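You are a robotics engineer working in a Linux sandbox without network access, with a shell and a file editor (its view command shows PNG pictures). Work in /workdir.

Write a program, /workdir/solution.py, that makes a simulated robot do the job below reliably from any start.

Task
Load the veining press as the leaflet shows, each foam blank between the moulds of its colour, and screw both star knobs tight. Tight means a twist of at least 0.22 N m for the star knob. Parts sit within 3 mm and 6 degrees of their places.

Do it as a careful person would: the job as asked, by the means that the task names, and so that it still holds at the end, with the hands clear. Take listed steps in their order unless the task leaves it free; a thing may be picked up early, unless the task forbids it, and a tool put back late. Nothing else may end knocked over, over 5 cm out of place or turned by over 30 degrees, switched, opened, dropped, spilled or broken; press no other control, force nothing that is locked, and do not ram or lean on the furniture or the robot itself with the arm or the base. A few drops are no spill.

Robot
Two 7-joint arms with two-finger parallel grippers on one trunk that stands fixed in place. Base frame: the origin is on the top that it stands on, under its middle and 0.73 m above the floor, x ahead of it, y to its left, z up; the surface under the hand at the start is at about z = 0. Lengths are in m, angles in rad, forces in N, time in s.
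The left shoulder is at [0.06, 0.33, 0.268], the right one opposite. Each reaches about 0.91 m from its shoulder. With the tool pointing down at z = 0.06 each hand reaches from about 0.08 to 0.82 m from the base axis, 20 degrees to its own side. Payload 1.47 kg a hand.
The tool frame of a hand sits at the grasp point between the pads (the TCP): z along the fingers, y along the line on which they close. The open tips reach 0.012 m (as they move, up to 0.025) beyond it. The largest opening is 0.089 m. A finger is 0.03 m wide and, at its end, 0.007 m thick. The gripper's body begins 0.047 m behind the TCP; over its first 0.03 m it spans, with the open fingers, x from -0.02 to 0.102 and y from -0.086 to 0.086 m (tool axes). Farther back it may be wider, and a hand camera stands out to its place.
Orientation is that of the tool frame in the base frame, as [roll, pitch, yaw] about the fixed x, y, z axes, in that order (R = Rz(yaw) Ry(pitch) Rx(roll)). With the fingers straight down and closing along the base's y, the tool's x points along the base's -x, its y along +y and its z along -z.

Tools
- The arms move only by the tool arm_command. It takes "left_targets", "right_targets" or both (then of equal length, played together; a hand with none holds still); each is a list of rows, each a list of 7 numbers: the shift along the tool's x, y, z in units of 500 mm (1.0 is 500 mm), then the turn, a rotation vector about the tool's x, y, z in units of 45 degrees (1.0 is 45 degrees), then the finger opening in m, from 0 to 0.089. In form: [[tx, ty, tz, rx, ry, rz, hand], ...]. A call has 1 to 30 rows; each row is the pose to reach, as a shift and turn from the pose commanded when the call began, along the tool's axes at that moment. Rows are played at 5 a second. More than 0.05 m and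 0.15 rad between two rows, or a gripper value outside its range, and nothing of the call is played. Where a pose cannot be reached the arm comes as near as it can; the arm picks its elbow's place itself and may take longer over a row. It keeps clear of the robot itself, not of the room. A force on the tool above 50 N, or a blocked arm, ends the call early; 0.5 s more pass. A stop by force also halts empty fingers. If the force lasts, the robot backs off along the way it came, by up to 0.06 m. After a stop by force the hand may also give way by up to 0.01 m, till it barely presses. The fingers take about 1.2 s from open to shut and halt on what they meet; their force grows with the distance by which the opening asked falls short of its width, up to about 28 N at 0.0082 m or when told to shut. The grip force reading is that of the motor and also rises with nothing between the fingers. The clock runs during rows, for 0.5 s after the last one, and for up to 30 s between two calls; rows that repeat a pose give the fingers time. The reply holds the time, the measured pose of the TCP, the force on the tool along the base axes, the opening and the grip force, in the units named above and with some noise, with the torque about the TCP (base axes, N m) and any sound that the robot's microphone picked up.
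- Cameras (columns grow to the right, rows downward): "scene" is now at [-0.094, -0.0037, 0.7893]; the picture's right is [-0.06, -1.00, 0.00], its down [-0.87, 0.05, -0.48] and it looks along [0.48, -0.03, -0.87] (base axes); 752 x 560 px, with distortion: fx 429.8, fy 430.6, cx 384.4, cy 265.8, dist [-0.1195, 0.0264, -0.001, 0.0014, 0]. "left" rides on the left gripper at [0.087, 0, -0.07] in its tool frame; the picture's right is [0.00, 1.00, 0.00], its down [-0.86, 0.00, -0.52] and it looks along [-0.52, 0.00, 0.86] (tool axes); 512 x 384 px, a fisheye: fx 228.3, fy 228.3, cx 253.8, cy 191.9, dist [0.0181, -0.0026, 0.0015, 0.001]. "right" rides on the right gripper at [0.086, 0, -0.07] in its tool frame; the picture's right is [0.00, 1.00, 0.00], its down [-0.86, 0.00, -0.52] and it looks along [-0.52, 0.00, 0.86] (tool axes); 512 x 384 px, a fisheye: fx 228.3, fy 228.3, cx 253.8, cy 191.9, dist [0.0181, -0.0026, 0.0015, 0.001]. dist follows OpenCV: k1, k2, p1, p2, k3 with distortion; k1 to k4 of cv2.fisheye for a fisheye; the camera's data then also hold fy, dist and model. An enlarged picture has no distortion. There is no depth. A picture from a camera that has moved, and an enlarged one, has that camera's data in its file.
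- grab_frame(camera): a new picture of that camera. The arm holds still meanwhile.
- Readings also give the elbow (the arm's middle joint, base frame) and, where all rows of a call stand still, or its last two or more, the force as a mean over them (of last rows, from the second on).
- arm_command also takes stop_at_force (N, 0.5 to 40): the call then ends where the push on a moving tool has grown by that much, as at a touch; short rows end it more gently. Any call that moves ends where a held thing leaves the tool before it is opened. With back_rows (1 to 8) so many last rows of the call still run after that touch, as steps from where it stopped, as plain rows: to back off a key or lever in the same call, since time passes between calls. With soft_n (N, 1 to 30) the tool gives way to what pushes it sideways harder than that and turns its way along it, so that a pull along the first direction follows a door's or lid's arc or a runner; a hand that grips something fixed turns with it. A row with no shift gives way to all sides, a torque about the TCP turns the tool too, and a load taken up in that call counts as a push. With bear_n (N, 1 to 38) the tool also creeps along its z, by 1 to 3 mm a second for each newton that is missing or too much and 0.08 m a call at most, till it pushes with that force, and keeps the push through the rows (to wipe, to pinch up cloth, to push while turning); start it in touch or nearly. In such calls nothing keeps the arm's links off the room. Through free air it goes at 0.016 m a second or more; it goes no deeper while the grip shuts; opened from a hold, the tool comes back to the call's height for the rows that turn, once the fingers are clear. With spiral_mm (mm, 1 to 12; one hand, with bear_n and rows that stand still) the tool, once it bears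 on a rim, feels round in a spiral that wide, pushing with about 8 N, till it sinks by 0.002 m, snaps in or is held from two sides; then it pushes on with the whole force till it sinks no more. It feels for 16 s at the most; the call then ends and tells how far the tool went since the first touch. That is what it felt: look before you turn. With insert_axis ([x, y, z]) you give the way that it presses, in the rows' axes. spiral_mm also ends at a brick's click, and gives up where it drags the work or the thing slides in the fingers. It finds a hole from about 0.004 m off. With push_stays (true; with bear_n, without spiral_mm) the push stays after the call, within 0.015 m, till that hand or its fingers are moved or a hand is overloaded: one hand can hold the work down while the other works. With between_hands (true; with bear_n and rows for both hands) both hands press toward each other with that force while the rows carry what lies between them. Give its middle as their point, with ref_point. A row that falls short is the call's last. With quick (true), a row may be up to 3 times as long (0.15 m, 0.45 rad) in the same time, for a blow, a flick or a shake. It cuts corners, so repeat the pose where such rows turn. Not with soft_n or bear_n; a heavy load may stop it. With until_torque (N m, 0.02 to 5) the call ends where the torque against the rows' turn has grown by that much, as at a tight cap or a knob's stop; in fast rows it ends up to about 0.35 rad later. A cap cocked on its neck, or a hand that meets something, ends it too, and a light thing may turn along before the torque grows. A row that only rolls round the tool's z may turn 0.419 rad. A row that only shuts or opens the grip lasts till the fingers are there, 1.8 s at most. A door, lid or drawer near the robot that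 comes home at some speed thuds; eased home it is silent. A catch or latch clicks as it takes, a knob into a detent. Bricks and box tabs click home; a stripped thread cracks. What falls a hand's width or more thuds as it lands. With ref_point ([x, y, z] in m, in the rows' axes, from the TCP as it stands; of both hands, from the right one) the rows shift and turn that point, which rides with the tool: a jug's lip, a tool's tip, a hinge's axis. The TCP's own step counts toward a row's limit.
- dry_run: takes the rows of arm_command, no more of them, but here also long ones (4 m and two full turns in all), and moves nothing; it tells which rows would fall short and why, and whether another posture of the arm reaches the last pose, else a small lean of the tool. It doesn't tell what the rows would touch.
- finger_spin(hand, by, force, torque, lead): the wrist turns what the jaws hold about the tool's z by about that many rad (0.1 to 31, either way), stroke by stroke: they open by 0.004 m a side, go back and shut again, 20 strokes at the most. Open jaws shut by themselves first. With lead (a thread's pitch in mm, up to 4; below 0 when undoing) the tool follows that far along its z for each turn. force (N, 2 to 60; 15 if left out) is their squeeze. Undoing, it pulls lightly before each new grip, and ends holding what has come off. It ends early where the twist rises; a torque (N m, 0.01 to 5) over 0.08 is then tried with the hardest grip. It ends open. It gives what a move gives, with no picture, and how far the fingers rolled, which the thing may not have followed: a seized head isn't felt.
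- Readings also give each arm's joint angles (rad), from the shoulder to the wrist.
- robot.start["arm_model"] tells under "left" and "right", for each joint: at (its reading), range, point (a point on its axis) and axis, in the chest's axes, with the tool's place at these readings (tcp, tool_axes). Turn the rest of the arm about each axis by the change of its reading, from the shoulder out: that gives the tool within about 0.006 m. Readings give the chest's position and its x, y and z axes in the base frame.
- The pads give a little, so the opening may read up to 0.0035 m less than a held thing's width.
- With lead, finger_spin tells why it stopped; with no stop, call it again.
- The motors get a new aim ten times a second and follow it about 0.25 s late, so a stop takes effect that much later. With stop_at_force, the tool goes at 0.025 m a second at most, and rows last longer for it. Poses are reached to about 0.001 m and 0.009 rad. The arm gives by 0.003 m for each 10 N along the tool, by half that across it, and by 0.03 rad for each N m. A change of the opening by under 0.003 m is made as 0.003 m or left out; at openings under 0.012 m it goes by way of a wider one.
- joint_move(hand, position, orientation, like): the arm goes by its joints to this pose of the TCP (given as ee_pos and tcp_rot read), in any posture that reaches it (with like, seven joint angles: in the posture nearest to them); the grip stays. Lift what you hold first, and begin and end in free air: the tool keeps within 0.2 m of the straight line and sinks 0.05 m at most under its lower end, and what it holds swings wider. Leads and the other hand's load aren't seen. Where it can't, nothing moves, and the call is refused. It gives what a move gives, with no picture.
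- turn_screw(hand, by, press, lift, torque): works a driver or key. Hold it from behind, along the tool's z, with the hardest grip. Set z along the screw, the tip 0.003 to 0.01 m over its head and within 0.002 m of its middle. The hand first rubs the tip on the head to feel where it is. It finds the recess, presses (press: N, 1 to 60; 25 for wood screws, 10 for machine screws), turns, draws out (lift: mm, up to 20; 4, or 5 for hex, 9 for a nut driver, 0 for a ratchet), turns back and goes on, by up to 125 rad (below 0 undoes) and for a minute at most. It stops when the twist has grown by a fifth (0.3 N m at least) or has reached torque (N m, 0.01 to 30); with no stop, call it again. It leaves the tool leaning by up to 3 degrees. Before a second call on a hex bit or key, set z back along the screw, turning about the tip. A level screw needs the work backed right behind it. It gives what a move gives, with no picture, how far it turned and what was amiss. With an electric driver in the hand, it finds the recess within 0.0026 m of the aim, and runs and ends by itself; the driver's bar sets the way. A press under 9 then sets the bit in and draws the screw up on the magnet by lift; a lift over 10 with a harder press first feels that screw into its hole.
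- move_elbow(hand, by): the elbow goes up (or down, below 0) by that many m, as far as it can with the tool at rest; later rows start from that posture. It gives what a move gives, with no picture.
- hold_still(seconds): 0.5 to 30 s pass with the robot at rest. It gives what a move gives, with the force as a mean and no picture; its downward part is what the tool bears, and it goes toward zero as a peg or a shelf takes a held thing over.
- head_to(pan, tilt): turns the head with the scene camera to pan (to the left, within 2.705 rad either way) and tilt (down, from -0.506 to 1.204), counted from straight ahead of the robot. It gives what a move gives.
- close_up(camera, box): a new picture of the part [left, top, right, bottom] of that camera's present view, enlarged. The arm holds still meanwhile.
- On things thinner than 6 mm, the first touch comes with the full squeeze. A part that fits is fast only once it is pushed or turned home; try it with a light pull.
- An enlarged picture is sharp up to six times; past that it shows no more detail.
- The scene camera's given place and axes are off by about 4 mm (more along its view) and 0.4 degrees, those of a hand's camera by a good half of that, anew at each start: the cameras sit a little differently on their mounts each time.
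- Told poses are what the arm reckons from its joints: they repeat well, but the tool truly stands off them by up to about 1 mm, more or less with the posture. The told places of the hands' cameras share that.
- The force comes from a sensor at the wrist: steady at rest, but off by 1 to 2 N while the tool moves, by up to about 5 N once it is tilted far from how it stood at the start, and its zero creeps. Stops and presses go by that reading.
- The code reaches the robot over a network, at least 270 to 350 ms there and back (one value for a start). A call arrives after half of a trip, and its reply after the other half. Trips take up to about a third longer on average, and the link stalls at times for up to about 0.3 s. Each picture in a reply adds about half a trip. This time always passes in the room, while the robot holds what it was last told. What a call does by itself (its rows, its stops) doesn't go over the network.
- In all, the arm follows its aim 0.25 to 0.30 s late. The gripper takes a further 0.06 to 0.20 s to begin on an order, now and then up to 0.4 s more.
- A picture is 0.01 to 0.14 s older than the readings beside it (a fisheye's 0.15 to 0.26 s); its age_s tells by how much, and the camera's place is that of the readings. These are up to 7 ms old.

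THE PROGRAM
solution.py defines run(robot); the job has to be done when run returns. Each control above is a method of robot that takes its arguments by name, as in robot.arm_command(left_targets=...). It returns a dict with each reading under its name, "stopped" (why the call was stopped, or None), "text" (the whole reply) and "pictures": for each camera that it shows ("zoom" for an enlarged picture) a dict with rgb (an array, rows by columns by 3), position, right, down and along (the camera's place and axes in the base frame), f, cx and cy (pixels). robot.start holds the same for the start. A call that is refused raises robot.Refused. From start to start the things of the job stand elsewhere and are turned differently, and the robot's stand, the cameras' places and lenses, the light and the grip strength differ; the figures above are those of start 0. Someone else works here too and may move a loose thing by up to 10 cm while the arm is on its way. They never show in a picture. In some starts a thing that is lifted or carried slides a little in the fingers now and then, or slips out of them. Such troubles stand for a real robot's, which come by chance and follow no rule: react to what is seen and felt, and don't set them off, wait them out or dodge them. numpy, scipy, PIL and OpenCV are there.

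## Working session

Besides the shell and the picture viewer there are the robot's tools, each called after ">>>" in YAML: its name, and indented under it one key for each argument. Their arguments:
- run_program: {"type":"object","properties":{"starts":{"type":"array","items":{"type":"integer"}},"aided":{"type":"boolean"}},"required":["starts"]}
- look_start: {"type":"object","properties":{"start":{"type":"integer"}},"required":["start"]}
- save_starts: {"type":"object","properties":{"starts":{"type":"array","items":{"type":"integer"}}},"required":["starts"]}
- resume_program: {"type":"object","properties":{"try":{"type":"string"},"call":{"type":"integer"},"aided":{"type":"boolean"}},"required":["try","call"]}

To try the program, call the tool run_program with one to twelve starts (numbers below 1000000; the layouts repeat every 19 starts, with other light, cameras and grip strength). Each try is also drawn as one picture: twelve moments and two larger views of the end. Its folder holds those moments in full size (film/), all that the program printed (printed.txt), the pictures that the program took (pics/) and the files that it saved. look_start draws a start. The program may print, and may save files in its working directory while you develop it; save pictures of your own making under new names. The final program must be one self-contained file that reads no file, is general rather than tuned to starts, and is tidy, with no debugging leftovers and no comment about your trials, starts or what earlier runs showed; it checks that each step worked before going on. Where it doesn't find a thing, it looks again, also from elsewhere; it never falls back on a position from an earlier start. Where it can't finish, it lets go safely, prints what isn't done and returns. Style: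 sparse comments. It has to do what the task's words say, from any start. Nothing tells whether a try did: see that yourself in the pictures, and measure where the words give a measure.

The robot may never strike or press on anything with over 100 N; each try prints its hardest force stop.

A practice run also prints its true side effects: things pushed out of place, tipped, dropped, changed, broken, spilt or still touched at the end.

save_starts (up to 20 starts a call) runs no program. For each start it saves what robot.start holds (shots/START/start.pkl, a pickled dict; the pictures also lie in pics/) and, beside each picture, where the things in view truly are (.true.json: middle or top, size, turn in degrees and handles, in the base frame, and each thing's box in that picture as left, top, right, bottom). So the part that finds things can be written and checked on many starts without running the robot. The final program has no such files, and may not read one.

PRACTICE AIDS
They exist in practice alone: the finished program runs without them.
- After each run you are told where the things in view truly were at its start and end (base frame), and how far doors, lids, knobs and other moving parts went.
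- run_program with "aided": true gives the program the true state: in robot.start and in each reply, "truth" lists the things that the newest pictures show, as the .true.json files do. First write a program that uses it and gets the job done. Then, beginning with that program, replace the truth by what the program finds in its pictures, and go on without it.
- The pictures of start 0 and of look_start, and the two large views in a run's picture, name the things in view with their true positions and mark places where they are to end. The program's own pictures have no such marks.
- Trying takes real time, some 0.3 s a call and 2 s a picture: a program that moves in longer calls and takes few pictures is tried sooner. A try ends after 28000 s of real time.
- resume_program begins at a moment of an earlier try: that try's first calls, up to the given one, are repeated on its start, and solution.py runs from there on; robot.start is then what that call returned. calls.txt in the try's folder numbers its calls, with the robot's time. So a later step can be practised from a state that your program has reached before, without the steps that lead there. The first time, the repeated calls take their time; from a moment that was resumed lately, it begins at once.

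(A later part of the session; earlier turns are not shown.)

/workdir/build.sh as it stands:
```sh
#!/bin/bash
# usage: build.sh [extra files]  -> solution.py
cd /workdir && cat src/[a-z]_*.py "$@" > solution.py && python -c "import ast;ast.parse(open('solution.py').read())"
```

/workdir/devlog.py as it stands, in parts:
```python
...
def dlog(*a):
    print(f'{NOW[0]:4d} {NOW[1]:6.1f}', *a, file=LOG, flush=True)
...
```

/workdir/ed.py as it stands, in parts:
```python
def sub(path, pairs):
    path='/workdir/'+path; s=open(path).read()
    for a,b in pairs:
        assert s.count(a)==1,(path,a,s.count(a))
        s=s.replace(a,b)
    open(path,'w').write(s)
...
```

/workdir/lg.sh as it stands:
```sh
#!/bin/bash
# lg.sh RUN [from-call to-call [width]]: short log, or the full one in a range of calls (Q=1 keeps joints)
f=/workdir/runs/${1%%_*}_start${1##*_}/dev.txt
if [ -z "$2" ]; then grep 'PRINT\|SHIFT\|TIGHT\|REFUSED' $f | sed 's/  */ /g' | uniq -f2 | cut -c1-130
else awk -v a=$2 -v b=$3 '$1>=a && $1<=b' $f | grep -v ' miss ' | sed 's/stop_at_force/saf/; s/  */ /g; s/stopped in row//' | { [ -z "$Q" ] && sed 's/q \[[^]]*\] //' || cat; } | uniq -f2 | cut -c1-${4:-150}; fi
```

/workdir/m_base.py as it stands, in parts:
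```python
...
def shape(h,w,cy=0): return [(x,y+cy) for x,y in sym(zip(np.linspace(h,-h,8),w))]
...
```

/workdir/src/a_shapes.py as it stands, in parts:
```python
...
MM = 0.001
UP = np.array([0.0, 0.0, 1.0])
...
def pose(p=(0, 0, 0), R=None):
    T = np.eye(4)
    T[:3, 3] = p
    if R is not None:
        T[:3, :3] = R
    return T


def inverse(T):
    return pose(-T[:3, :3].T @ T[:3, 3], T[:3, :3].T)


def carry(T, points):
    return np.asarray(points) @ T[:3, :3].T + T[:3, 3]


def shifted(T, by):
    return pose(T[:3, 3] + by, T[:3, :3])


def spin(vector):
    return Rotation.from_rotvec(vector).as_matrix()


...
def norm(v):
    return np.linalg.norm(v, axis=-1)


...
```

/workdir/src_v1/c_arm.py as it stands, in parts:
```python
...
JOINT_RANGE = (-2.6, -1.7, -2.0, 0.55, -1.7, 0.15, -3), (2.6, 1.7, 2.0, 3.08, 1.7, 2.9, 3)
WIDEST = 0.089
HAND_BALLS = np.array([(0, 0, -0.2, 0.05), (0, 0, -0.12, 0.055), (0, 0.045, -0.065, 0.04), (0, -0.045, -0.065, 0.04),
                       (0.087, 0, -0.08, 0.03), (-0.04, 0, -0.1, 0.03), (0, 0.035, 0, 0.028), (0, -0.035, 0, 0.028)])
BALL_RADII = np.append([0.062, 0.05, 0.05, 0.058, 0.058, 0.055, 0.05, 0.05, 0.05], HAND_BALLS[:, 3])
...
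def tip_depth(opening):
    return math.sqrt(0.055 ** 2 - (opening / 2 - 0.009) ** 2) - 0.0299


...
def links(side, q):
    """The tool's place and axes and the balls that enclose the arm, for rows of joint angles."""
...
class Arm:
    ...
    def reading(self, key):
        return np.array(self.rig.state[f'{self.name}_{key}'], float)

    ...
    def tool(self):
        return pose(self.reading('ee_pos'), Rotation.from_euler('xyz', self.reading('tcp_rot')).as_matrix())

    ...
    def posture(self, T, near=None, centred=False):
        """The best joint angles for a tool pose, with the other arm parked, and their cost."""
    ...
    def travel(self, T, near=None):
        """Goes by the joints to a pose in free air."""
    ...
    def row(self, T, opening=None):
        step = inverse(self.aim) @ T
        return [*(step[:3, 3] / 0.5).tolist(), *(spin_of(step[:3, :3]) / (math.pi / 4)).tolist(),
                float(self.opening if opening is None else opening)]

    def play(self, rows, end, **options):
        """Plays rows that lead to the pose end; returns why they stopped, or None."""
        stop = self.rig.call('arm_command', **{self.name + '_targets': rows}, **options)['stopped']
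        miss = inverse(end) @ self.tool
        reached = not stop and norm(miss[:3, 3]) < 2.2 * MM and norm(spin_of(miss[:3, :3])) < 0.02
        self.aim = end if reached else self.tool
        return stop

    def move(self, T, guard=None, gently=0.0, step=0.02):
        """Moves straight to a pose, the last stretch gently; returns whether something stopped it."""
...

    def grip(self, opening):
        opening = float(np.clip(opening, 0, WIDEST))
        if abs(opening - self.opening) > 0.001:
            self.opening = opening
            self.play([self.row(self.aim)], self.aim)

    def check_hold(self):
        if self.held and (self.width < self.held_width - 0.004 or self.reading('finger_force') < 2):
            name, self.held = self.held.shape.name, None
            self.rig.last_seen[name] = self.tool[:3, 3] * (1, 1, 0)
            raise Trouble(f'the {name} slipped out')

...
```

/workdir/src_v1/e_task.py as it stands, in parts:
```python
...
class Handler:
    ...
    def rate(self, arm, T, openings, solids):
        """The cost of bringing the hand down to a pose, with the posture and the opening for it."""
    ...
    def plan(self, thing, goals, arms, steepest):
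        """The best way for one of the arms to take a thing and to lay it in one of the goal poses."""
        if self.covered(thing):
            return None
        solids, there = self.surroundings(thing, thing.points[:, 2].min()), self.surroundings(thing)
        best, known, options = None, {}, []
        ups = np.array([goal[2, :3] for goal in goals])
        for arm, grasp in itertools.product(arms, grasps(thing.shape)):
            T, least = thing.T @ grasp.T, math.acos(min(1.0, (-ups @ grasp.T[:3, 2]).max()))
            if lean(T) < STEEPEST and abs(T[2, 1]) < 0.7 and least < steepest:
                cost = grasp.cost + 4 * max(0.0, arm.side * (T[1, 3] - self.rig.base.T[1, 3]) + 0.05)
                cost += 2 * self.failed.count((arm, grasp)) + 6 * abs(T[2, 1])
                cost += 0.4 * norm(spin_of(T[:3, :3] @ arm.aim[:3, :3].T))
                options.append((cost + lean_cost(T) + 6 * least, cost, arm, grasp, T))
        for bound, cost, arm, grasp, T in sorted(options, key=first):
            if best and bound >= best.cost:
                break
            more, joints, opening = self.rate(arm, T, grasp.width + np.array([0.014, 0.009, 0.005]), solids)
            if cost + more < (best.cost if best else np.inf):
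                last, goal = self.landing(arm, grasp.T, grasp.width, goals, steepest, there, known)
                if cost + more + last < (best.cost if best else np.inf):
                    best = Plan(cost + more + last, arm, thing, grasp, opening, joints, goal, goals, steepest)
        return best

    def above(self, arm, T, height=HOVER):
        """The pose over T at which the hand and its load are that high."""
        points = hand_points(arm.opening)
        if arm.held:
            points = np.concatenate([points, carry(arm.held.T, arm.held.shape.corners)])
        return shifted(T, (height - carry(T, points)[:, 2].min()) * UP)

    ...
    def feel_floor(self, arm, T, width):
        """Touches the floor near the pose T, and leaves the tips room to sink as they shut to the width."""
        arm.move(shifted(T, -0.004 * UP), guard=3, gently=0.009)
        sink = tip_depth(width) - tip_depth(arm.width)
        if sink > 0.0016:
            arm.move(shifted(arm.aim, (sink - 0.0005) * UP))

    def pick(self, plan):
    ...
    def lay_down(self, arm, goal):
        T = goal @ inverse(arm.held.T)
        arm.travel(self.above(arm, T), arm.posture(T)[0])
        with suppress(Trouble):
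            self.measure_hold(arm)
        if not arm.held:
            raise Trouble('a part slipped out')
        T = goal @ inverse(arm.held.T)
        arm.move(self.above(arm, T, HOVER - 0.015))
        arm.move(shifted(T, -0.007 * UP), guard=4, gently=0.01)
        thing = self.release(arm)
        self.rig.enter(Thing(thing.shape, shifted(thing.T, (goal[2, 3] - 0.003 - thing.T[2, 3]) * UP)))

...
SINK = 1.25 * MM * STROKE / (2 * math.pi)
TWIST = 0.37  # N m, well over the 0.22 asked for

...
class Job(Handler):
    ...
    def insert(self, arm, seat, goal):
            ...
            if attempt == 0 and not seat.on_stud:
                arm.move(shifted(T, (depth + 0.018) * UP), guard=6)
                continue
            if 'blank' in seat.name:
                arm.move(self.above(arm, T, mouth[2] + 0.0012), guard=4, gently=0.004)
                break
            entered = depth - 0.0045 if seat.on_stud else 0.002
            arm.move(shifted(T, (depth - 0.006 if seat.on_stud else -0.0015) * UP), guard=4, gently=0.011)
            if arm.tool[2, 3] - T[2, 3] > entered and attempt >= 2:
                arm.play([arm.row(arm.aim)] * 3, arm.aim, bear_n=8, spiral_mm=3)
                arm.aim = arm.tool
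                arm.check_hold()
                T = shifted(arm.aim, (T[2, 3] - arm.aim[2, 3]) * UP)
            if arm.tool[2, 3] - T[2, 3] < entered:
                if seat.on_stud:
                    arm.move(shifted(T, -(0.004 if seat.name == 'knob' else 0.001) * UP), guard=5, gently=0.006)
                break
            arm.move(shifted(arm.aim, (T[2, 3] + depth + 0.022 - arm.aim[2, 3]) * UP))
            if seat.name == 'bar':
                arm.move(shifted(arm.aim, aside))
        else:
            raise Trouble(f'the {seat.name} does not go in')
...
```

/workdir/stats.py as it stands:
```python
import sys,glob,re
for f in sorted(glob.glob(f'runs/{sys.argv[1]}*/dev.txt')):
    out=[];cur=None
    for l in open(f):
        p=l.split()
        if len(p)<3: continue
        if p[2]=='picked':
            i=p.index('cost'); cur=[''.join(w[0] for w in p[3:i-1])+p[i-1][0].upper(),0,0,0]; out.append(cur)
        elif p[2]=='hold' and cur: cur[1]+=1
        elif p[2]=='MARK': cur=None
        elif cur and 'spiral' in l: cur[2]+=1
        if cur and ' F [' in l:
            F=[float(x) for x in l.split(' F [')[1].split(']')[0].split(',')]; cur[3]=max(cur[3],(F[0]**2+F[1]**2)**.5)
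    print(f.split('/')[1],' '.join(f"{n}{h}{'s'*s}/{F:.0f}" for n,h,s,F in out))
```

```bash
cd /workdir && python - <<'E'
from ed import sub,between
sub('src/e_task.py',[
("""            if arm.tool[2, 3] - T[2, 3] > entered and attempt >= 2:
                arm.play([arm.row(arm.aim)] * 3, arm.aim, bear_n=8, spiral_mm=3)
                arm.aim = arm.tool
                arm.check_hold()
                T = shifted(arm.aim, (T[2, 3] - arm.aim[2, 3]) * UP)
""","""            for way in [YIELDING] * 2 * seat.on_stud + [SPIRAL] * (attempt >= 2 + seat.on_stud):
                if arm.tool[2, 3] - T[2, 3] > entered:
                    arm.bear(**way)
                    T = shifted(arm.aim, (T[2, 3] - arm.aim[2, 3]) * UP)
"""),
("""TWIST = 0.37""","""YIELDING, SPIRAL = dict(bear_n=5, soft_n=1), dict(bear_n=8, spiral_mm=3)
TWIST = 0.37"""),
("""        arm.move(shifted(T, -0.007 * UP), guard=4, gently=0.01)
""","""        arm.move(self.above(arm, T, carry(goal, arm.held.shape.corners)[:, 2].min() - 0.007), guard=4, gently=0.01)
"""),
("""        arm.move(shifted(T, -0.004 * UP), guard=3, gently=0.009)
        sink = tip_depth(width) - tip_depth(arm.width)
        if sink > 0.0016:
            arm.move(shifted(arm.aim, (sink - 0.0005) * UP))
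""","""        free = arm.reading('wrist_force')[2]
        arm.move(shifted(T, -0.004 * UP), guard=3, gently=0.009)
        sink = tip_depth(width) - tip_depth(arm.width) + GIVE * max(0.0, arm.reading('wrist_force')[2] - free)
        if sink > 0.0012:
            arm.move(shifted(arm.aim, (sink - 0.0004) * UP))
"""),
("""            more, joints, opening = self.rate(arm, T, grasp.width + np.array([0.014, 0.009, 0.005]), solids)
""","""            more, joints, opening = self.rate(arm, T, grasp.width + spares, solids)
"""),
("""        ups = np.array([goal[2, :3] for goal in goals])
""","""        ups = np.array([goal[2, :3] for goal in goals])
        spares = MM * np.array([9, 5] if thing.shape.size[2] < 0.006 else [14, 9, 5])
"""),
])
sub('src/c_arm.py',[
("WIDEST = 0.089\n","WIDEST = 0.089\nGIVE = 0.0003  # m/N along the tool\n"),
("""    def grip(self, opening):""","""    def bear(self, **options):
        \"\"\"Lets the tool creep along its z for a moment.\"\"\"
        self.play([self.row(self.aim)] * 7, self.aim, **options)
        self.aim = self.tool
        self.check_hold()

    def grip(self, opening):""")])
E
python mkresume.py 013_start17 86 2>&1 | tail -1; grep -n 'MARK\|PRINT' runs/013_start17/dev.txt | sed -n '1,8p' | cut -c1-100; ./build.sh devlog.py resume.py
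```

```text
35:  29   74.6 MARK fill lower leaf mould
66:  52  110.9 MARK fill lower petal mould
97:  75  148.6 MARK fill leaf blank
111:  84  167.3 PRINT placing the leaf blank: the leaf blank slipped out
112:  84  167.3 MARK regroup 
113:  84  167.3 MARK fill leaf blank
116:  86  168.6 MARK fill leaf blank
128:  94  185.2 PRINT placing the leaf blank: the fingers missed the petal blank
```

>>> resume_program:
  try: "013_start17"
  call: 86

```text
start 17: the program ran to its end; ended at 928 s after 374 calls; force stops 0; side effects: none; picture: runs/018_start17/film.png
truly, at the start (base frame, m): lower leaf mould middle [0.289, 0.305, 0.015], turned -90.0 degrees; leaf blank middle [0.289, 0.14, 0.017], turned -90.0 degrees; upper leaf mould middle [0.289, 0.22, 0.016], turned -90.0 degrees; stop sleeve middle [0.262, -0.092, 0.022], turned -177.0 degrees; thick washer middle [0.289, -0.305, 0.017], turned -90.0 degrees; lower petal mould middle [0.399, 0.303, 0.015], turned -109.0 degrees; petal blank middle [0.389, 0.14, 0.017], turned -90.0 degrees; upper petal mould middle [0.389, 0.22, 0.016], turned -90.0 degrees; stop sleeve middle [0.469, -0.207, 0.022], turned -32.0 degrees; thick washer middle [0.389, -0.305, 0.017], turned -90.0 degrees; press bar middle [0.479, -0.05, 0.022], turned -90.0 degrees; star knob middle [0.297, -0.407, 0.016], turned -91.0 degrees; star knob middle [0.389, -0.39, 0.016], turned -90.0 degrees; press base middle [0.334, -0.05, 0.046], turned -90.0 degrees; press project board middle [0.374, -0.05, 0.009], turned -90.0 degrees; press leaflet middle [0.639, -0.05, 0.133], turned -90.0 degrees
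truly, at the end (base frame, m): lower leaf mould middle [0.334, -0.011, 0.027], turned -91.0 degrees; leaf blank middle [0.334, -0.011, 0.03], turned -91.0 degrees; upper leaf mould middle [0.335, -0.011, 0.04], turned -91.0 degrees; stop sleeve middle [0.331, -0.143, 0.034], turned 102.0 degrees; thick washer middle [0.331, -0.143, 0.065], turned -174.0 degrees; lower petal mould middle [0.331, -0.085, 0.027], turned -91.0 degrees; petal blank middle [0.33, -0.086, 0.03], turned -92.0 degrees; upper petal mould middle [0.331, -0.086, 0.04], turned -91.0 degrees; stop sleeve middle [0.334, 0.047, 0.034], turned 156.0 degrees; thick washer middle [0.334, 0.047, 0.065], turned -24.0 degrees; press bar middle [0.332, -0.048, 0.056], turned -91.0 degrees; star knob middle [0.331, -0.143, 0.077], turned 127.0 degrees; star knob middle [0.334, 0.047, 0.077], turned 64.0 degrees
The press is loaded and both knobs are tight.
calls 460 time 928.1 cpu 26
```

```bash
cd /workdir && ./lg.sh 018_17; ./lg.sh 018_17 87 125 140 | grep -v 'gather\|base\|MARK' | head -42; python stats.py 018; grep -c soft_n runs/018*/dev.txt
```

```text
 91 176.9 PRINT placing the leaf blank: the leaf blank cannot be taken as planned
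 92 179.4 SHIFT leaf blank False
 103 206.2 SHIFT drag leaf blank True
 159 300.2 PRINT placing the upper leaf mould: the upper leaf mould slipped out
 339 615.6 PRINT placing the knob: the knob slipped out
 401 777.9 TIGHT True 0.0 [-0.09 -0.04 0.38]
 442 901.1 TIGHT True -0.02 [-0.26 -0.02 0.36]
 455 919.2 TIGHT True -0.01 [0.22 0.21 0.41]
 460 928.1 PRINT The press is loaded and both knobs are tight.
 87 171.8 . joint l [369.7 377.1 300.2] F [0.2, -0.1, 0.2] Mz 0.01 w 0.0236 0.1 
 88 175.0 . joint r [323.1 98.2 129.6] F [0.3, 0.2, -0.2] Mz 0.0 w 0.0887 0.1 
 89 176.9 . arm_c r 1 [323.5 97.8 129.5] F [0.4, 0.0, -0.4] Mz 0.01 w 0.0335 0.0 
 91 176.9 inspect leaf blank True [326.89 94.34 5.99] r[ 0. -0. -148.34]
 91 176.9 PRINT placing the leaf blank: the leaf blank cannot be taken as planned
 92 179.4 . arm_c r 1 [323.1 97.6 141.5] F [0.4, -0.2, -0.5] Mz 0.02 w 0.0335 0.0 
 92 179.4 SHIFT leaf blank False
 93 182.4 . joint r [311.4 94.4 150.3] F [0.1, -0.6, 0.1] Mz 0.01 w 0.0335 0.1 
 95 182.4 inspect leaf blank True [326.77 94.22 5.99] r[ 0. -0. -143.93]
 96 187.6 . joint r [326.9 94.2 136.6] F [0.3, -0.4, 0.1] Mz 0.0 w 0.0335 0.0 
 97 189.3 . arm_c r 1 [326.6 94.2 136.7] F [0.3, -0.3, -0.2] Mz 0.01 w 0.0 16.0 
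 98 195.5 . arm_c r 12 {'saf': 3} [326.8 94.1 31.8] F [0.3, -0.2, 0.4] Mz 0.02 w 0.0 14.0  12 (right hand): the force on the tool changed by
 99 202.0 . arm_c r 28 {'bear_n': 4} [237.7 95. 31.8] F [2.5, -0.7, 4.1] Mz 0.0 w 0.0 14.2 
 100 204.3 . arm_c r 7 [236.3 94.6 134.7] F [0.4, -0.8, -0.4] Mz 0.01 w 0.0 16.4 
 101 206.2 . arm_c r 1 [236.2 94.5 134.6] F [0.7, -0.6, 0.1] Mz 0.0 w 0.0499 0.0 
 103 206.2 inspect leaf blank True [242.78 96.8 5.99] r[ -0. 0. -144.3]
 103 206.2 SHIFT drag leaf blank True
 104 211.2 . joint r [ 370.2 -463.3 300.4] F [0.3, -0.2, -0.1] Mz 0.0 w 0.0499 0.1 
 105 213.6 . joint l [227.5 98.5 139.6] F [0.4, 0.0, 0.7] Mz 0.0 w 0.0236 0.1 
 106 215.1 . arm_c l 1 [227.9 98.7 139.7] F [0.4, 0.0, 0.7] Mz 0.01 w 0.0375 0.0 
 108 215.1 inspect leaf blank True [243.23 99.74 6. ] r[ 0. -0. -142.23]
 109 217.6 . arm_c l 1 [229.1 102.3 124.3] F [0.5, 0.0, 0.6] Mz 0.01 w 0.0375 0.2 
 110 223.4 . arm_c l 12 {'saf': 3} [229.4 101.6 33.1] F [0.2, -0.2, 0.7] Mz 0.0 w 0.0375 0.3  12 (left hand): the force on the tool changed 
 111 225.9 . arm_c l 1 [229.3 101.3 33.6] F [1.3, 0.3, 3.1] Mz 0.01 w 0.0288 9.8 
 112 228.2 . arm_c l 7 [228.9 102.4 139.7] F [-0.3, -0.5, 0.5] Mz -0.02 w 0.0288 9.4 
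 112 228.2 picked leaf blank left cost 3.55 lean 0.21 open 0.038 hold [19.41 -0.45 24.12] r[-3124.29 1.13 326.1 ]
 113 230.7 . joint l [321.3 -9.7 139.2] F [0.4, 0.1, 0.6] Mz 0.01 w 0.0288 10.1 
 114 230.7 hold 0.96 [-19.15 -1.79 -24.05] r[ 326.55 0.64 3124.14]
 117 234.4 . arm_c l 1 [320.9 -12.7 139.3] F [0.1, -0.2, 0.7] Mz 0.0 w 0.0288 9.7 
 118 237.7 . arm_c l 3 {'saf': 6} [321.2 -13. 81.6] F [0.2, -0.4, 0.7] Mz -0.01 w 0.0288 9.9 
 119 237.7 hold 0.96 [-19.49 -1.34 -23.92] r[ -326.94 -0.68 -3123. ]
 122 240.7 . arm_c l 1 [321.2 -13.1 81.9] F [0.2, -0.3, 0.7] Mz -0.01 w 0.0288 9.6 
 123 242.9 . arm_c l 5 {'saf': 4} [320.9 -13. 64.7] F [0.5, -0.1, 0.6] Mz 0.01 w 0.0288 9.9 
 124 244.4 . arm_c l 1 [320.8 -12.9 64.7] F [0.4, -0.2, 0.6] Mz 0.01 w 0.036 0.0 
 125 246.4 . arm_c l 5 [320.4 -12.6 140.1] F [0.5, -0.2, 0.2] Mz -0.01 w 0.036 0.0 
018_start17 lbL2/1 pbL2/1 ulmL0/1 ulmL2/1 upmL2/1 sR1/1 sR1/1 bR1/1 wR1/3 wL1/1 kR1/1 kR0/0 kR1/1
1
```

```bash
cd /workdir && cat > x2.py <<'E'
_insert = Job.insert
DROP = dict(rng=None, names=None)
def insert(self, arm, seat, goal):
    if DROP['rng'] is None:
        DROP['rng'] = rng = np.random.default_rng(int(np.asarray(self.rig.robot.start['pictures']['scene']['rgb']).sum()) + 1)
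        DROP['names'] = list(rng.choice(13, 4, replace=False))
    rng, k = DROP['rng'], self.seats.index(seat)
    if k in DROP['names']:
        DROP['names'].remove(k)
        T = self.above(arm, goal @ inverse(arm.held.T)); s = min(1.0, rng.uniform(0.35, 1.2))
        q = arm.joints + s * (arm.posture(T)[0] - arm.joints); p, R, _ = links(arm.side, q[None])
        V = pose(p[0], spin(np.append(rng.normal(0, 0.1, 2), 0)) @ R[0]); V = shifted(V, max(0, self.above(arm, V)[2, 3] - V[2, 3]) * UP)
        way = (T - arm.aim)[:3, 3] * (1, 1, 0); way *= 0.02 * (1.1 - s) / (norm(way) + 1e-6)
        try: arm.travel(V, q)
        except Trouble as t:
            if not arm.held: raise
        dlog('SHIFT DROP', seat.name, round(s, 2), (carry(inverse(self.rig.base.T), arm.tool[:3, 3]) * 1000).round())
        arm.opening = arm.held_width + 0.008
        arm.play([arm.row(shifted(arm.aim, way * n)) for n in (1, 2, 3)], shifted(arm.aim, 3 * way))
        arm.check_hold()
    _insert(self, arm, seat, goal)
Job.insert = insert
E
./build.sh devlog.py x2.py
```

```text
(no output)
```

>>> run_program:
  starts: [38,40,42,43,44,46,49,50,52,54]

```text
start 38: the program ran to its end; ended at 1087 s after 543 calls; force stops 1, the hardest at 50 N; side effects: none; picture: runs/019_start38/film.png
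truly, at the start (base frame, m): lower leaf mould middle [0.301, 0.334, 0.015], turned 72.0 degrees; leaf blank middle [0.289, 0.19, 0.017], turned -90.0 degrees; upper leaf mould middle [0.284, 0.252, 0.016], turned -69.0 degrees; stop sleeve middle [0.231, 0.102, 0.022], turned -166.0 degrees; thick washer middle [0.289, -0.255, 0.017], turned -90.0 degrees; lower petal mould middle [0.389, 0.355, 0.015], turned -90.0 degrees; petal blank middle [0.389, 0.19, 0.017], turned -90.0 degrees; upper petal mould middle [0.389, 0.27, 0.016], turned -90.0 degrees; stop sleeve middle [0.196, 0.034, 0.016], turned 8.0 degrees; thick washer middle [0.389, -0.255, 0.017], turned -90.0 degrees; press bar middle [0.482, -0.086, 0.021], turned -91.0 degrees; star knob middle [0.272, -0.322, 0.016], turned 60.0 degrees; star knob middle [0.381, -0.332, 0.016], turned 61.0 degrees; press base middle [0.334, 0.0, 0.046], turned -90.0 degrees; press project board middle [0.374, 0.0, 0.009], turned -90.0 degrees; press leaflet middle [0.644, -0.055, 0.133], turned -90.0 degrees
truly, at the end (base frame, m): lower leaf mould middle [0.333, 0.038, 0.027], turned -90.0 degrees; leaf blank middle [0.332, 0.037, 0.03], turned -90.0 degrees; upper leaf mould middle [0.333, 0.038, 0.04], turned -90.0 degrees; stop sleeve middle [0.333, -0.094, 0.034], turned -128.0 degrees; thick washer middle [0.333, -0.095, 0.065], turned -46.0 degrees; lower petal mould middle [0.332, -0.036, 0.027], turned -90.0 degrees; petal blank middle [0.333, -0.037, 0.03], turned 90.0 degrees; upper petal mould middle [0.333, -0.036, 0.04], turned -87.0 degrees; stop sleeve middle [0.332, 0.095, 0.034], turned 4.0 degrees; thick washer middle [0.331, 0.095, 0.065], turned 170.0 degrees; press bar middle [0.332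, 0.001, 0.056], turned 90.0 degrees; star knob middle [0.333, -0.095, 0.077], turned -55.0 degrees; star knob middle [0.332, 0.095, 0.077], turned 8.0 degrees
The press is loaded and both knobs are tight.
calls 543 time 1087.3 cpu 116

start 40: the program ran to its end; ended at 1384 s after 392 calls; force stops 0; side effects: none; picture: runs/019_start40/film.png
truly, at the start (base frame, m): lower leaf mould middle [0.246, 0.319, 0.015], turned -104.0 degrees; leaf blank middle [0.239, 0.14, 0.017], turned -90.0 degrees; upper leaf mould middle [0.239, 0.22, 0.016], turned -90.0 degrees; stop sleeve middle [0.211, -0.467, 0.016], turned 100.0 degrees; thick washer middle [0.239, -0.305, 0.017], turned -90.0 degrees; lower petal mould middle [0.349, 0.314, 0.015], turned -132.0 degrees; petal blank middle [0.339, 0.14, 0.017], turned -90.0 degrees; upper petal mould middle [0.339, 0.22, 0.016], turned -90.0 degrees; stop sleeve middle [0.185, -0.341, 0.022], turned -150.0 degrees; thick washer middle [0.339, -0.305, 0.017], turned -90.0 degrees; press bar middle [0.413, -0.229, 0.017], turned -104.0 degrees; star knob middle [0.239, -0.39, 0.016], turned -90.0 degrees; star knob middle [0.332, -0.397, 0.016], turned 170.0 degrees; press leaflet middle [0.592, -0.089, 0.133], turned -90.0 degrees; press project board middle [0.324, -0.05, 0.009], turned -90.0 degrees; press base middle [0.284, -0.05, 0.046], turned -90.0 degrees
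truly, at the end (base frame, m): lower leaf mould middle [0.284, -0.013, 0.027], turned -90.0 degrees; leaf blank middle [0.283, -0.015, 0.03], turned -90.0 degrees; upper leaf mould middle [0.284, -0.014, 0.04], turned -88.0 degrees; stop sleeve middle [0.211, -0.467, 0.016], turned 100.0 degrees; thick washer middle [0.239, -0.305, 0.017], turned -90.0 degrees; lower petal mould middle [0.25, 0.313, 0.015], turned 150.0 degrees; petal blank middle [0.327, 0.214, 0.007], turned -25.0 degrees; upper petal mould middle [0.332, 0.293, 0.035], turned -90.0 degrees; stop sleeve middle [0.185, -0.341, 0.022], turned -150.0 degrees; thick washer middle [0.339, -0.305, 0.017], turned -90.0 degrees; press bar middle [0.413, -0.229, 0.017], turned -104.0 degrees; star knob middle [0.239, -0.39, 0.016], turned -90.0 degrees; star knob middle [0.332, -0.397, 0.016], turned 170.0 degrees
Gave up placing the upper petal mould
calls 392 time 1384.0 cpu 760

start 42: the program ran to its end; ended at 1138 s after 562 calls; force stops 0; side effects: none; picture: runs/019_start42/film.png
truly, at the start (base frame, m): lower leaf mould middle [0.224, 0.458, 0.015], turned 149.0 degrees; leaf blank middle [0.239, 0.29, 0.017], turned -90.0 degrees; upper leaf mould middle [0.239, 0.37, 0.016], turned -90.0 degrees; stop sleeve middle [0.368, 0.013, 0.022], turned 103.0 degrees; thick washer middle [0.239, -0.155, 0.017], turned -90.0 degrees; lower petal mould middle [0.339, 0.455, 0.015], turned -90.0 degrees; petal blank middle [0.339, 0.29, 0.017], turned -90.0 degrees; upper petal mould middle [0.353, 0.37, 0.016], turned 130.0 degrees; stop sleeve middle [0.208, -0.196, 0.022], turned -169.0 degrees; thick washer middle [0.339, -0.155, 0.017], turned -90.0 degrees;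 press bar middle [0.429, 0.1, 0.022], turned -90.0 degrees; star knob middle [0.239, -0.24, 0.016], turned -90.0 degrees; star knob middle [0.356, -0.241, 0.016], turned -19.0 degrees; press leaflet middle [0.589, 0.1, 0.133], turned -90.0 degrees; press project board middle [0.324, 0.1, 0.009], turned -90.0 degrees; press base middle [0.284, 0.1, 0.046], turned -90.0 degrees
truly, at the end (base frame, m): lower leaf mould middle [0.282, 0.136, 0.027], turned -90.0 degrees; leaf blank middle [0.281, 0.137, 0.03], turned -90.0 degrees; upper leaf mould middle [0.282, 0.136, 0.04], turned -90.0 degrees; stop sleeve middle [0.282, 0.195, 0.034], turned -149.0 degrees; thick washer middle [0.282, 0.195, 0.065], turned 18.0 degrees; lower petal mould middle [0.282, 0.062, 0.027], turned -90.0 degrees; petal blank middle [0.284, 0.063, 0.03], turned -90.0 degrees; upper petal mould middle [0.283, 0.062, 0.04], turned -90.0 degrees; stop sleeve middle [0.282, 0.004, 0.034], turned 24.0 degrees; thick washer middle [0.282, 0.005, 0.065], turned -113.0 degrees; press bar middle [0.282, 0.101, 0.056], turned 90.0 degrees; star knob middle [0.282, 0.005, 0.077], turned 123.0 degrees; star knob middle [0.282, 0.195, 0.077], turned -1.0 degrees
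The press is loaded and both knobs are tight.
calls 562 time 1137.7 cpu 108

start 43: the program ran to its end; ended at 1101 s after 516 calls; force stops 0; side effects: none; picture: runs/019_start43/film.png
truly, at the start (base frame, m): lower leaf mould middle [0.239, 0.405, 0.015], turned -90.0 degrees; leaf blank middle [0.239, 0.24, 0.017], turned -90.0 degrees; upper leaf mould middle [0.239, 0.32, 0.016], turned -90.0 degrees; stop sleeve middle [0.389, -0.262, 0.022], turned -160.0 degrees; thick washer middle [0.239, -0.205, 0.017], turned -90.0 degrees; lower petal mould middle [0.339, 0.405, 0.015], turned -90.0 degrees; petal blank middle [0.339, 0.24, 0.017], turned -90.0 degrees; upper petal mould middle [0.355, 0.322, 0.016], turned 134.0 degrees; stop sleeve middle [0.197, -0.037, 0.022], turned -162.0 degrees; thick washer middle [0.339, -0.205, 0.017], turned -90.0 degrees; press bar middle [0.418, 0.013, 0.022], turned 81.0 degrees; star knob middle [0.239, -0.29, 0.016], turned -90.0 degrees; star knob middle [0.339, -0.29, 0.016], turned -90.0 degrees; press leaflet middle [0.596, 0.033, 0.133], turned -89.0 degrees; press project board middle [0.324, 0.05, 0.009], turned -90.0 degrees; press base middle [0.284, 0.05, 0.046], turned -90.0 degrees
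truly, at the end (base frame, m): lower leaf mould middle [0.286, 0.086, 0.027], turned -90.0 degrees; leaf blank middle [0.287, 0.085, 0.03], turned -91.0 degrees; upper leaf mould middle [0.286, 0.086, 0.041], turned -90.0 degrees; stop sleeve middle [0.286, 0.143, 0.034], turned 144.0 degrees; thick washer middle [0.286, 0.144, 0.065], turned 64.0 degrees; lower petal mould middle [0.285, 0.011, 0.027], turned -91.0 degrees; petal blank middle [0.285, 0.011, 0.03], turned -90.0 degrees; upper petal mould middle [0.285, 0.011, 0.04], turned -89.0 degrees; stop sleeve middle [0.284, -0.046, 0.034], turned -67.0 degrees; thick washer middle [0.284, -0.047, 0.065], turned 30.0 degrees; press bar middle [0.285, 0.049, 0.056], turned 89.0 degrees; star knob middle [0.284, -0.046, 0.077], turned -52.0 degrees; star knob middle [0.286, 0.144, 0.077], turned 179.0 degrees
The press is loaded and both knobs are tight.
calls 516 time 1100.9 cpu 112

start 44: the program ran to its end; ended at 1171 s after 501 calls; force stops 0; side effects: none; picture: runs/019_start44/film.png
truly, at the start (base frame, m): lower leaf mould middle [0.289, 0.455, 0.015], turned -90.0 degrees; leaf blank middle [0.289, 0.29, 0.017], turned -90.0 degrees; upper leaf mould middle [0.294, 0.379, 0.016], turned -23.0 degrees; stop sleeve middle [0.353, -0.13, 0.022], turned 79.0 degrees; thick washer middle [0.289, -0.155, 0.017], turned -90.0 degrees; lower petal mould middle [0.408, 0.447, 0.015], turned 17.0 degrees; petal blank middle [0.389, 0.29, 0.017], turned -90.0 degrees; upper petal mould middle [0.389, 0.37, 0.016], turned -90.0 degrees; stop sleeve middle [0.23, 0.206, 0.022], turned -150.0 degrees; thick washer middle [0.389, -0.155, 0.017], turned -90.0 degrees; press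 bar middle [0.223, 0.009, 0.012], turned -84.0 degrees; star knob middle [0.289, -0.24, 0.016], turned -90.0 degrees; star knob middle [0.389, -0.24, 0.016], turned -90.0 degrees; press leaflet middle [0.639, 0.1, 0.133], turned -90.0 degrees; press base middle [0.334, 0.1, 0.046], turned -90.0 degrees; press project board middle [0.374, 0.1, 0.009], turned -90.0 degrees
truly, at the end (base frame, m): lower leaf mould middle [0.334, 0.137, 0.027], turned -89.0 degrees; leaf blank middle [0.334, 0.137, 0.03], turned -88.0 degrees; upper leaf mould middle [0.334, 0.137, 0.041], turned -89.0 degrees; stop sleeve middle [0.335, 0.006, 0.078], turned 22.0 degrees; thick washer middle [0.289, -0.155, 0.017], turned -90.0 degrees; lower petal mould middle [0.335, 0.063, 0.027], turned -90.0 degrees; petal blank middle [0.336, 0.063, 0.03], turned -90.0 degrees; upper petal mould middle [0.335, 0.063, 0.041], turned -90.0 degrees; stop sleeve middle [0.334, 0.195, 0.034], turned 56.0 degrees; thick washer middle [0.389, -0.155, 0.017], turned -90.0 degrees; press bar middle [0.223, 0.009, 0.012], turned -84.0 degrees; star knob middle [0.289, -0.24, 0.016], turned -90.0 degrees; star knob middle [0.389, -0.24, 0.016], turned -90.0 degrees
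Gave up placing the sleeve
calls 501 time 1170.9 cpu 374

start 46: the program ran to its end; ended at 507 s after 257 calls; force stops 0; side effects: none; picture: runs/019_start46/film.png
truly, at the start (base frame, m): lower leaf mould middle [0.239, 0.455, 0.015], turned -90.0 degrees; leaf blank middle [0.239, 0.29, 0.017], turned -90.0 degrees; upper leaf mould middle [0.239, 0.37, 0.016], turned -90.0 degrees; stop sleeve middle [0.202, 0.067, 0.022], turned 48.0 degrees; thick washer middle [0.239, -0.155, 0.017], turned -90.0 degrees; lower petal mould middle [0.339, 0.455, 0.015], turned -90.0 degrees; petal blank middle [0.341, 0.287, 0.017], turned -93.0 degrees; upper petal mould middle [0.339, 0.37, 0.016], turned -90.0 degrees; stop sleeve middle [0.459, -0.182, 0.022], turned -84.0 degrees; thick washer middle [0.339, -0.155, 0.017], turned -90.0 degrees; press bar middle [0.383, 0.209, 0.023], turned -84.0 degrees; star knob middle [0.239, -0.257, 0.016], turned -139.0 degrees; star knob middle [0.339, -0.24, 0.016], turned -90.0 degrees; press leaflet middle [0.6, 0.104, 0.133], turned -91.0 degrees; press project board middle [0.324, 0.1, 0.009], turned -90.0 degrees; press base middle [0.284, 0.1, 0.046], turned -90.0 degrees
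truly, at the end (base frame, m): lower leaf mould middle [0.285, 0.137, 0.027], turned -90.0 degrees; leaf blank middle [0.285, 0.138, 0.03], turned -89.0 degrees; upper leaf mould middle [0.239, 0.37, 0.016], turned -90.0 degrees; stop sleeve middle [0.202, 0.067, 0.022], turned 49.0 degrees; thick washer middle [0.239, -0.155, 0.017], turned -90.0 degrees; lower petal mould middle [0.285, 0.063, 0.027], turned -90.0 degrees; petal blank middle [0.348, 0.286, 0.027], turned -90.0 degrees; upper petal mould middle [0.34, 0.374, 0.016], turned -91.0 degrees; stop sleeve middle [0.459, -0.182, 0.022], turned -84.0 degrees; thick washer middle [0.339, -0.155, 0.017], turned -90.0 degrees; press bar middle [0.386, 0.21, 0.018], turned -88.0 degrees; star knob middle [0.239, -0.257, 0.016], turned -139.0 degrees; star knob middle [0.339, -0.24, 0.016], turned -90.0 degrees
Gave up placing the petal blank
calls 257 time 506.7 cpu 102

start 49: the program ran to its end; ended at 1059 s after 530 calls; force stops 1, the hardest at 50 N; side effects: none; picture: runs/019_start49/film.png
truly, at the start (base frame, m): lower leaf mould middle [0.289, 0.355, 0.015], turned -90.0 degrees; leaf blank middle [0.289, 0.19, 0.017], turned -90.0 degrees; upper leaf mould middle [0.289, 0.27, 0.016], turned -90.0 degrees; stop sleeve middle [0.342, -0.33, 0.022], turned 4.0 degrees; thick washer middle [0.289, -0.255, 0.017], turned -90.0 degrees; lower petal mould middle [0.385, 0.345, 0.015], turned 27.0 degrees; petal blank middle [0.389, 0.19, 0.017], turned -90.0 degrees; upper petal mould middle [0.389, 0.27, 0.016], turned -90.0 degrees; stop sleeve middle [0.363, 0.139, 0.022], turned 0.0 degrees; thick washer middle [0.389, -0.255, 0.017], turned -90.0 degrees; press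 bar middle [0.452, -0.094, 0.021], turned 82.0 degrees; star knob middle [0.288, -0.329, 0.016], turned -27.0 degrees; star knob middle [0.389, -0.34, 0.016], turned -90.0 degrees; press base middle [0.334, 0.0, 0.046], turned -90.0 degrees; press project board middle [0.374, 0.0, 0.009], turned -90.0 degrees; press leaflet middle [0.642, -0.001, 0.133], turned -90.0 degrees
truly, at the end (base frame, m): lower leaf mould middle [0.333, 0.038, 0.027], turned -90.0 degrees; leaf blank middle [0.333, 0.038, 0.03], turned -91.0 degrees; upper leaf mould middle [0.333, 0.037, 0.04], turned -90.0 degrees; stop sleeve middle [0.331, -0.093, 0.034], turned 39.0 degrees; thick washer middle [0.332, -0.093, 0.065], turned -127.0 degrees; lower petal mould middle [0.332, -0.036, 0.027], turned -90.0 degrees; petal blank middle [0.333, -0.037, 0.03], turned 89.0 degrees; upper petal mould middle [0.332, -0.036, 0.04], turned -90.0 degrees; stop sleeve middle [0.333, 0.097, 0.034], turned 36.0 degrees; thick washer middle [0.333, 0.096, 0.065], turned -130.0 degrees; press bar middle [0.333, 0.002, 0.056], turned -90.0 degrees; star knob middle [0.332, -0.093, 0.077], turned -59.0 degrees; star knob middle [0.334, 0.097, 0.077], turned -60.0 degrees
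The press is loaded and both knobs are tight.
calls 530 time 1059.1 cpu 121

start 50: the program ran to its end; ended at 3644 s after 684 calls; force stops 0; side effects: none; picture: runs/019_start50/film.png
truly, at the start (base frame, m): lower leaf mould middle [0.225, 0.407, 0.015], turned 110.0 degrees; leaf blank middle [0.239, 0.24, 0.017], turned -90.0 degrees; upper leaf mould middle [0.239, 0.32, 0.016], turned -90.0 degrees; stop sleeve middle [0.236, -0.367, 0.016], turned -73.0 degrees; thick washer middle [0.239, -0.205, 0.017], turned -90.0 degrees; lower petal mould middle [0.339, 0.405, 0.015], turned -90.0 degrees; petal blank middle [0.339, 0.24, 0.017], turned -90.0 degrees; upper petal mould middle [0.339, 0.32, 0.016], turned -90.0 degrees; stop sleeve middle [0.189, -0.193, 0.022], turned 98.0 degrees; thick washer middle [0.339, -0.205, 0.017], turned -90.0 degrees; press bar middle [0.426, 0.366, 0.012], turned -92.0 degrees; star knob middle [0.224, -0.295, 0.016], turned 154.0 degrees; star knob middle [0.348, -0.278, 0.016], turned -139.0 degrees; press leaflet middle [0.589, 0.05, 0.133], turned -90.0 degrees; press base middle [0.284, 0.05, 0.046], turned -90.0 degrees; press project board middle [0.324, 0.05, 0.009], turned -90.0 degrees
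truly, at the end (base frame, m): lower leaf mould middle [0.284, 0.087, 0.027], turned -90.0 degrees; leaf blank middle [0.284, 0.087, 0.03], turned -90.0 degrees; upper leaf mould middle [0.269, 0.137, 0.05], turned -96.0 degrees; stop sleeve middle [0.236, -0.367, 0.016], turned -73.0 degrees; thick washer middle [0.239, -0.205, 0.017], turned -90.0 degrees; lower petal mould middle [0.285, 0.013, 0.027], turned -90.0 degrees; petal blank middle [0.286, 0.013, 0.03], turned -88.0 degrees; upper petal mould middle [0.339, 0.32, 0.016], turned -90.0 degrees; stop sleeve middle [0.189, -0.193, 0.022], turned 98.0 degrees; thick washer middle [0.339, -0.205, 0.017], turned -90.0 degrees; press bar middle [0.426, 0.366, 0.012], turned -92.0 degrees; star knob middle [0.224, -0.295, 0.016], turned 154.0 degrees; star knob middle [0.348, -0.278, 0.016], turned -139.0 degrees
Gave up placing the upper leaf mould
calls 684 time 3644.0 cpu 3056

start 52: the program ran to its end; ended at 676 s after 312 calls; force stops 0; side effects: none; picture: runs/019_start52/film.png
truly, at the start (base frame, m): lower leaf mould middle [0.289, 0.405, 0.015], turned -90.0 degrees; leaf blank middle [0.289, 0.24, 0.017], turned -90.0 degrees; upper leaf mould middle [0.289, 0.32, 0.016], turned -90.0 degrees; stop sleeve middle [0.362, -0.161, 0.022], turned 145.0 degrees; thick washer middle [0.289, -0.205, 0.017], turned -90.0 degrees; lower petal mould middle [0.389, 0.405, 0.015], turned -90.0 degrees; petal blank middle [0.389, 0.24, 0.017], turned -90.0 degrees; upper petal mould middle [0.389, 0.32, 0.016], turned -90.0 degrees; stop sleeve middle [0.509, -0.207, 0.022], turned -109.0 degrees; thick washer middle [0.389, -0.205, 0.017], turned -90.0 degrees; press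 bar middle [0.448, 0.039, 0.021], turned 85.0 degrees; star knob middle [0.289, -0.29, 0.016], turned -90.0 degrees; star knob middle [0.389, -0.29, 0.016], turned -90.0 degrees; press project board middle [0.374, 0.05, 0.009], turned -90.0 degrees; press base middle [0.334, 0.05, 0.046], turned -90.0 degrees; press leaflet middle [0.646, 0.033, 0.133], turned -89.0 degrees
truly, at the end (base frame, m): lower leaf mould middle [0.333, 0.087, 0.027], turned -90.0 degrees; leaf blank middle [0.333, 0.088, 0.03], turned -89.0 degrees; upper leaf mould middle [0.333, 0.088, 0.04], turned -90.0 degrees; stop sleeve middle [0.334, 0.146, 0.034], turned -135.0 degrees; thick washer middle [0.289, -0.205, 0.017], turned -90.0 degrees; lower petal mould middle [0.334, 0.013, 0.027], turned -90.0 degrees; petal blank middle [0.334, 0.014, 0.03], turned -91.0 degrees; upper petal mould middle [0.334, 0.013, 0.041], turned -90.0 degrees; stop sleeve middle [0.334, -0.045, 0.034], turned 90.0 degrees; thick washer middle [0.389, -0.205, 0.017], turned -90.0 degrees; press bar middle [0.333, 0.055, 0.091], turned -89.0 degrees; star knob middle [0.289, -0.29, 0.016], turned -90.0 degrees; star knob middle [0.389, -0.29, 0.016], turned -90.0 degrees
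Gave up placing the bar
calls 312 time 492.2 cpu 244

start 54: the program ran to its end; ended at 1092 s after 511 calls; force stops 0; side effects: none; picture: runs/019_start54/film.png
truly, at the start (base frame, m): lower leaf mould middle [0.289, 0.355, 0.015], turned -90.0 degrees; leaf blank middle [0.289, 0.19, 0.017], turned -90.0 degrees; upper leaf mould middle [0.289, 0.27, 0.016], turned -90.0 degrees; stop sleeve middle [0.426, -0.008, 0.022], turned -17.0 degrees; thick washer middle [0.289, -0.255, 0.017], turned -90.0 degrees; lower petal mould middle [0.389, 0.355, 0.015], turned -90.0 degrees; petal blank middle [0.389, 0.19, 0.017], turned -90.0 degrees; upper petal mould middle [0.413, 0.263, 0.016], turned -50.0 degrees; stop sleeve middle [0.424, -0.206, 0.022], turned 141.0 degrees; thick washer middle [0.389, -0.255, 0.017], turned -90.0 degrees; press bar middle [0.479, 0.0, 0.022], turned -90.0 degrees; star knob middle [0.289, -0.34, 0.016], turned -90.0 degrees; star knob middle [0.389, -0.34, 0.016], turned -90.0 degrees; press base middle [0.334, 0.0, 0.046], turned -90.0 degrees; press project board middle [0.374, 0.0, 0.009], turned -90.0 degrees; press leaflet middle [0.639, 0.0, 0.133], turned -90.0 degrees
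truly, at the end (base frame, m): lower leaf mould middle [0.332, 0.036, 0.027], turned -90.0 degrees; leaf blank middle [0.331, 0.037, 0.03], turned -90.0 degrees; upper leaf mould middle [0.331, 0.036, 0.04], turned -91.0 degrees; stop sleeve middle [0.332, 0.095, 0.034], turned -7.0 degrees; thick washer middle [0.331, -0.095, 0.065], turned -128.0 degrees; lower petal mould middle [0.332, -0.037, 0.027], turned -90.0 degrees; petal blank middle [0.333, -0.037, 0.03], turned -90.0 degrees; upper petal mould middle [0.333, -0.036, 0.04], turned -90.0 degrees; stop sleeve middle [0.331, -0.095, 0.034], turned -114.0 degrees; thick washer middle [0.332, 0.094, 0.065], turned -124.0 degrees; press bar middle [0.331, -0.001, 0.056], turned 90.0 degrees; star knob middle [0.332, -0.095, 0.077], turned -173.0 degrees; star knob middle [0.331, 0.095, 0.077], turned -121.0 degrees
The press is loaded and both knobs are tight.
calls 511 time 1092.1 cpu 105
```

```bash
cd /workdir && for s in 40 44 46 50 52; do echo "== $s"; ./lg.sh 019_$s | grep -v TIGHT | sed 's/PRINT placing the //' | awk '{k=$0; sub(/^ *[0-9]+ [0-9.]+ /,"",k); if (c[k]++<2) print}' | cut -c1-100| head -16; done; for s in 38 49; do grep -B1 limit runs/019_start$s/dev.txt | sed 's/q \[[^]]*\] //; s/  */ /g' | cut -c1-150; done
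```

```text
== 40
 70 153.3 lower petal mould: the lower petal mould slipped out
 106 211.3 SHIFT DROP petal blank 1.0 [ 8. -36. 135.]
 107 213.6 petal blank: the petal blank slipped out
 173 322.1 SHIFT DROP upper petal mould 0.71 [ 46. 58. 149.]
 174 323.7 upper petal mould: the upper petal mould slipped out
 195 389.5 SHIFT upper petal mould True
 201 399.7 upper petal mould: the upper petal mould is not where it was
 222 493.4 upper petal mould: the upper petal mould does not show in the fingers
 233 514.5 upper petal mould: the upper petal mould is not where it was
 262 732.7 upper petal mould: there is no clear way
 277 771.6 upper petal mould: the upper petal mould does not show in the fingers
 310 858.0 SHIFT drag upper petal mould False
 357 1143.7 SHIFT drag upper petal mould False
 391 1379.4 PRINT Gave up placing the upper petal mould
 392 1384.0 PRINT Not done: placing the upper petal mould, placing the sleeve, placing the sleeve, p
== 44
 40 107.4 SHIFT DROP lower leaf mould 0.87 [ 16. 83. 137.]
 41 109.0 lower leaf mould: the lower leaf mould slipped out
 75 164.8 lower petal mould: the fingers missed the lower petal mould
 79 168.3 lower petal mould: the lower petal mould is not where it was
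 214 393.9 SHIFT DROP sleeve 0.53 [ 41. -56. 166.]
 215 395.4 sleeve: the sleeve slipped out
 246 462.5 sleeve: the fingers missed the sleeve
 266 505.6 SHIFT drag sleeve True
 292 576.6 SHIFT sleeve True
 301 594.3 REFUSED joint_move it found no way there; nothing moved
 301 594.3 sleeve: joint_move was refused: it found no way there; nothing moved
 302 594.3 REFUSED joint_move it found no way there; nothing moved
 308 610.3 SHIFT drag sleeve False
 322 644.0 SHIFT sleeve True
 348 689.7 sleeve: the sleeve does not sit right
 361 721.1 sleeve: the sleeve is not where it was
== 46
 100 190.0 SHIFT petal blank False
 104 198.2 petal blank: the petal blank is not where it was
 114 224.4 petal blank: the fingers missed the petal blank
 126 244.2 petal blank: the petal blank is not where it was
 143 296.7 petal blank: the fingers missed the petal blank
 255 500.9 PRINT Gave up placing the petal blank
 257 506.7 PRINT Not done: placing the petal blank, placing the upper leaf mould, placing the upper 
== 50
 39 100.8 SHIFT DROP lower leaf mould 0.71 [ 32. 157. 144.]
 40 102.3 lower leaf mould: the lower leaf mould slipped out
 147 270.3 SHIFT DROP upper leaf mould 0.85 [-14. 79. 141.]
 148 271.9 upper leaf mould: the upper leaf mould slipped out
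 179 495.0 upper leaf mould: the upper leaf mould is nowhere to be seen
 683 3638.6 PRINT Gave up placing the upper leaf mould
 684 3644.0 PRINT Not done: placing the upper leaf mould, placing the upper petal mould, placing the
== 52
 160 294.4 SHIFT DROP upper petal mould 0.81 [ 34. 23. 142.]
 161 295.9 upper petal mould: the upper petal mould slipped out
 179 341.1 SHIFT upper petal mould True
 254 484.1 SHIFT DROP bar 1.0 [ 1. 0. 143.]
 255 485.6 bar: the bar slipped out
 257 487.8 bar: the press base is not where it was
 261 492.2 bar: the press base is not in sight
 312 492.2 PRINT Gave up placing the bar
 312 492.2 PRINT Not done: placing the bar, placing the washer, placing the washer, placing the knob
 191 384.6 miss [-0.2 0.8 0.28] [0. 0. 0.]
 192 386.0 . arm_c l 1 [412.9 -14.8 35.5] F [-0.3, -1.0, 3.2] Mz 0.04 w 0.0281 0.2 stopped in row 1 (left hand): the force on the tool passed its limi
 138 256.8 miss [ 1.05 -1.15 3.44] [-3.92 -5.35 4.83]
 139 258.2 . arm_c l 1 [430.9 156.7 34. ] F [-0.3, 0.2, 0.7] Mz 0.0 w 0.0328 10.4 stopped in row 1 (left hand): the force on the tool passed its limit
```

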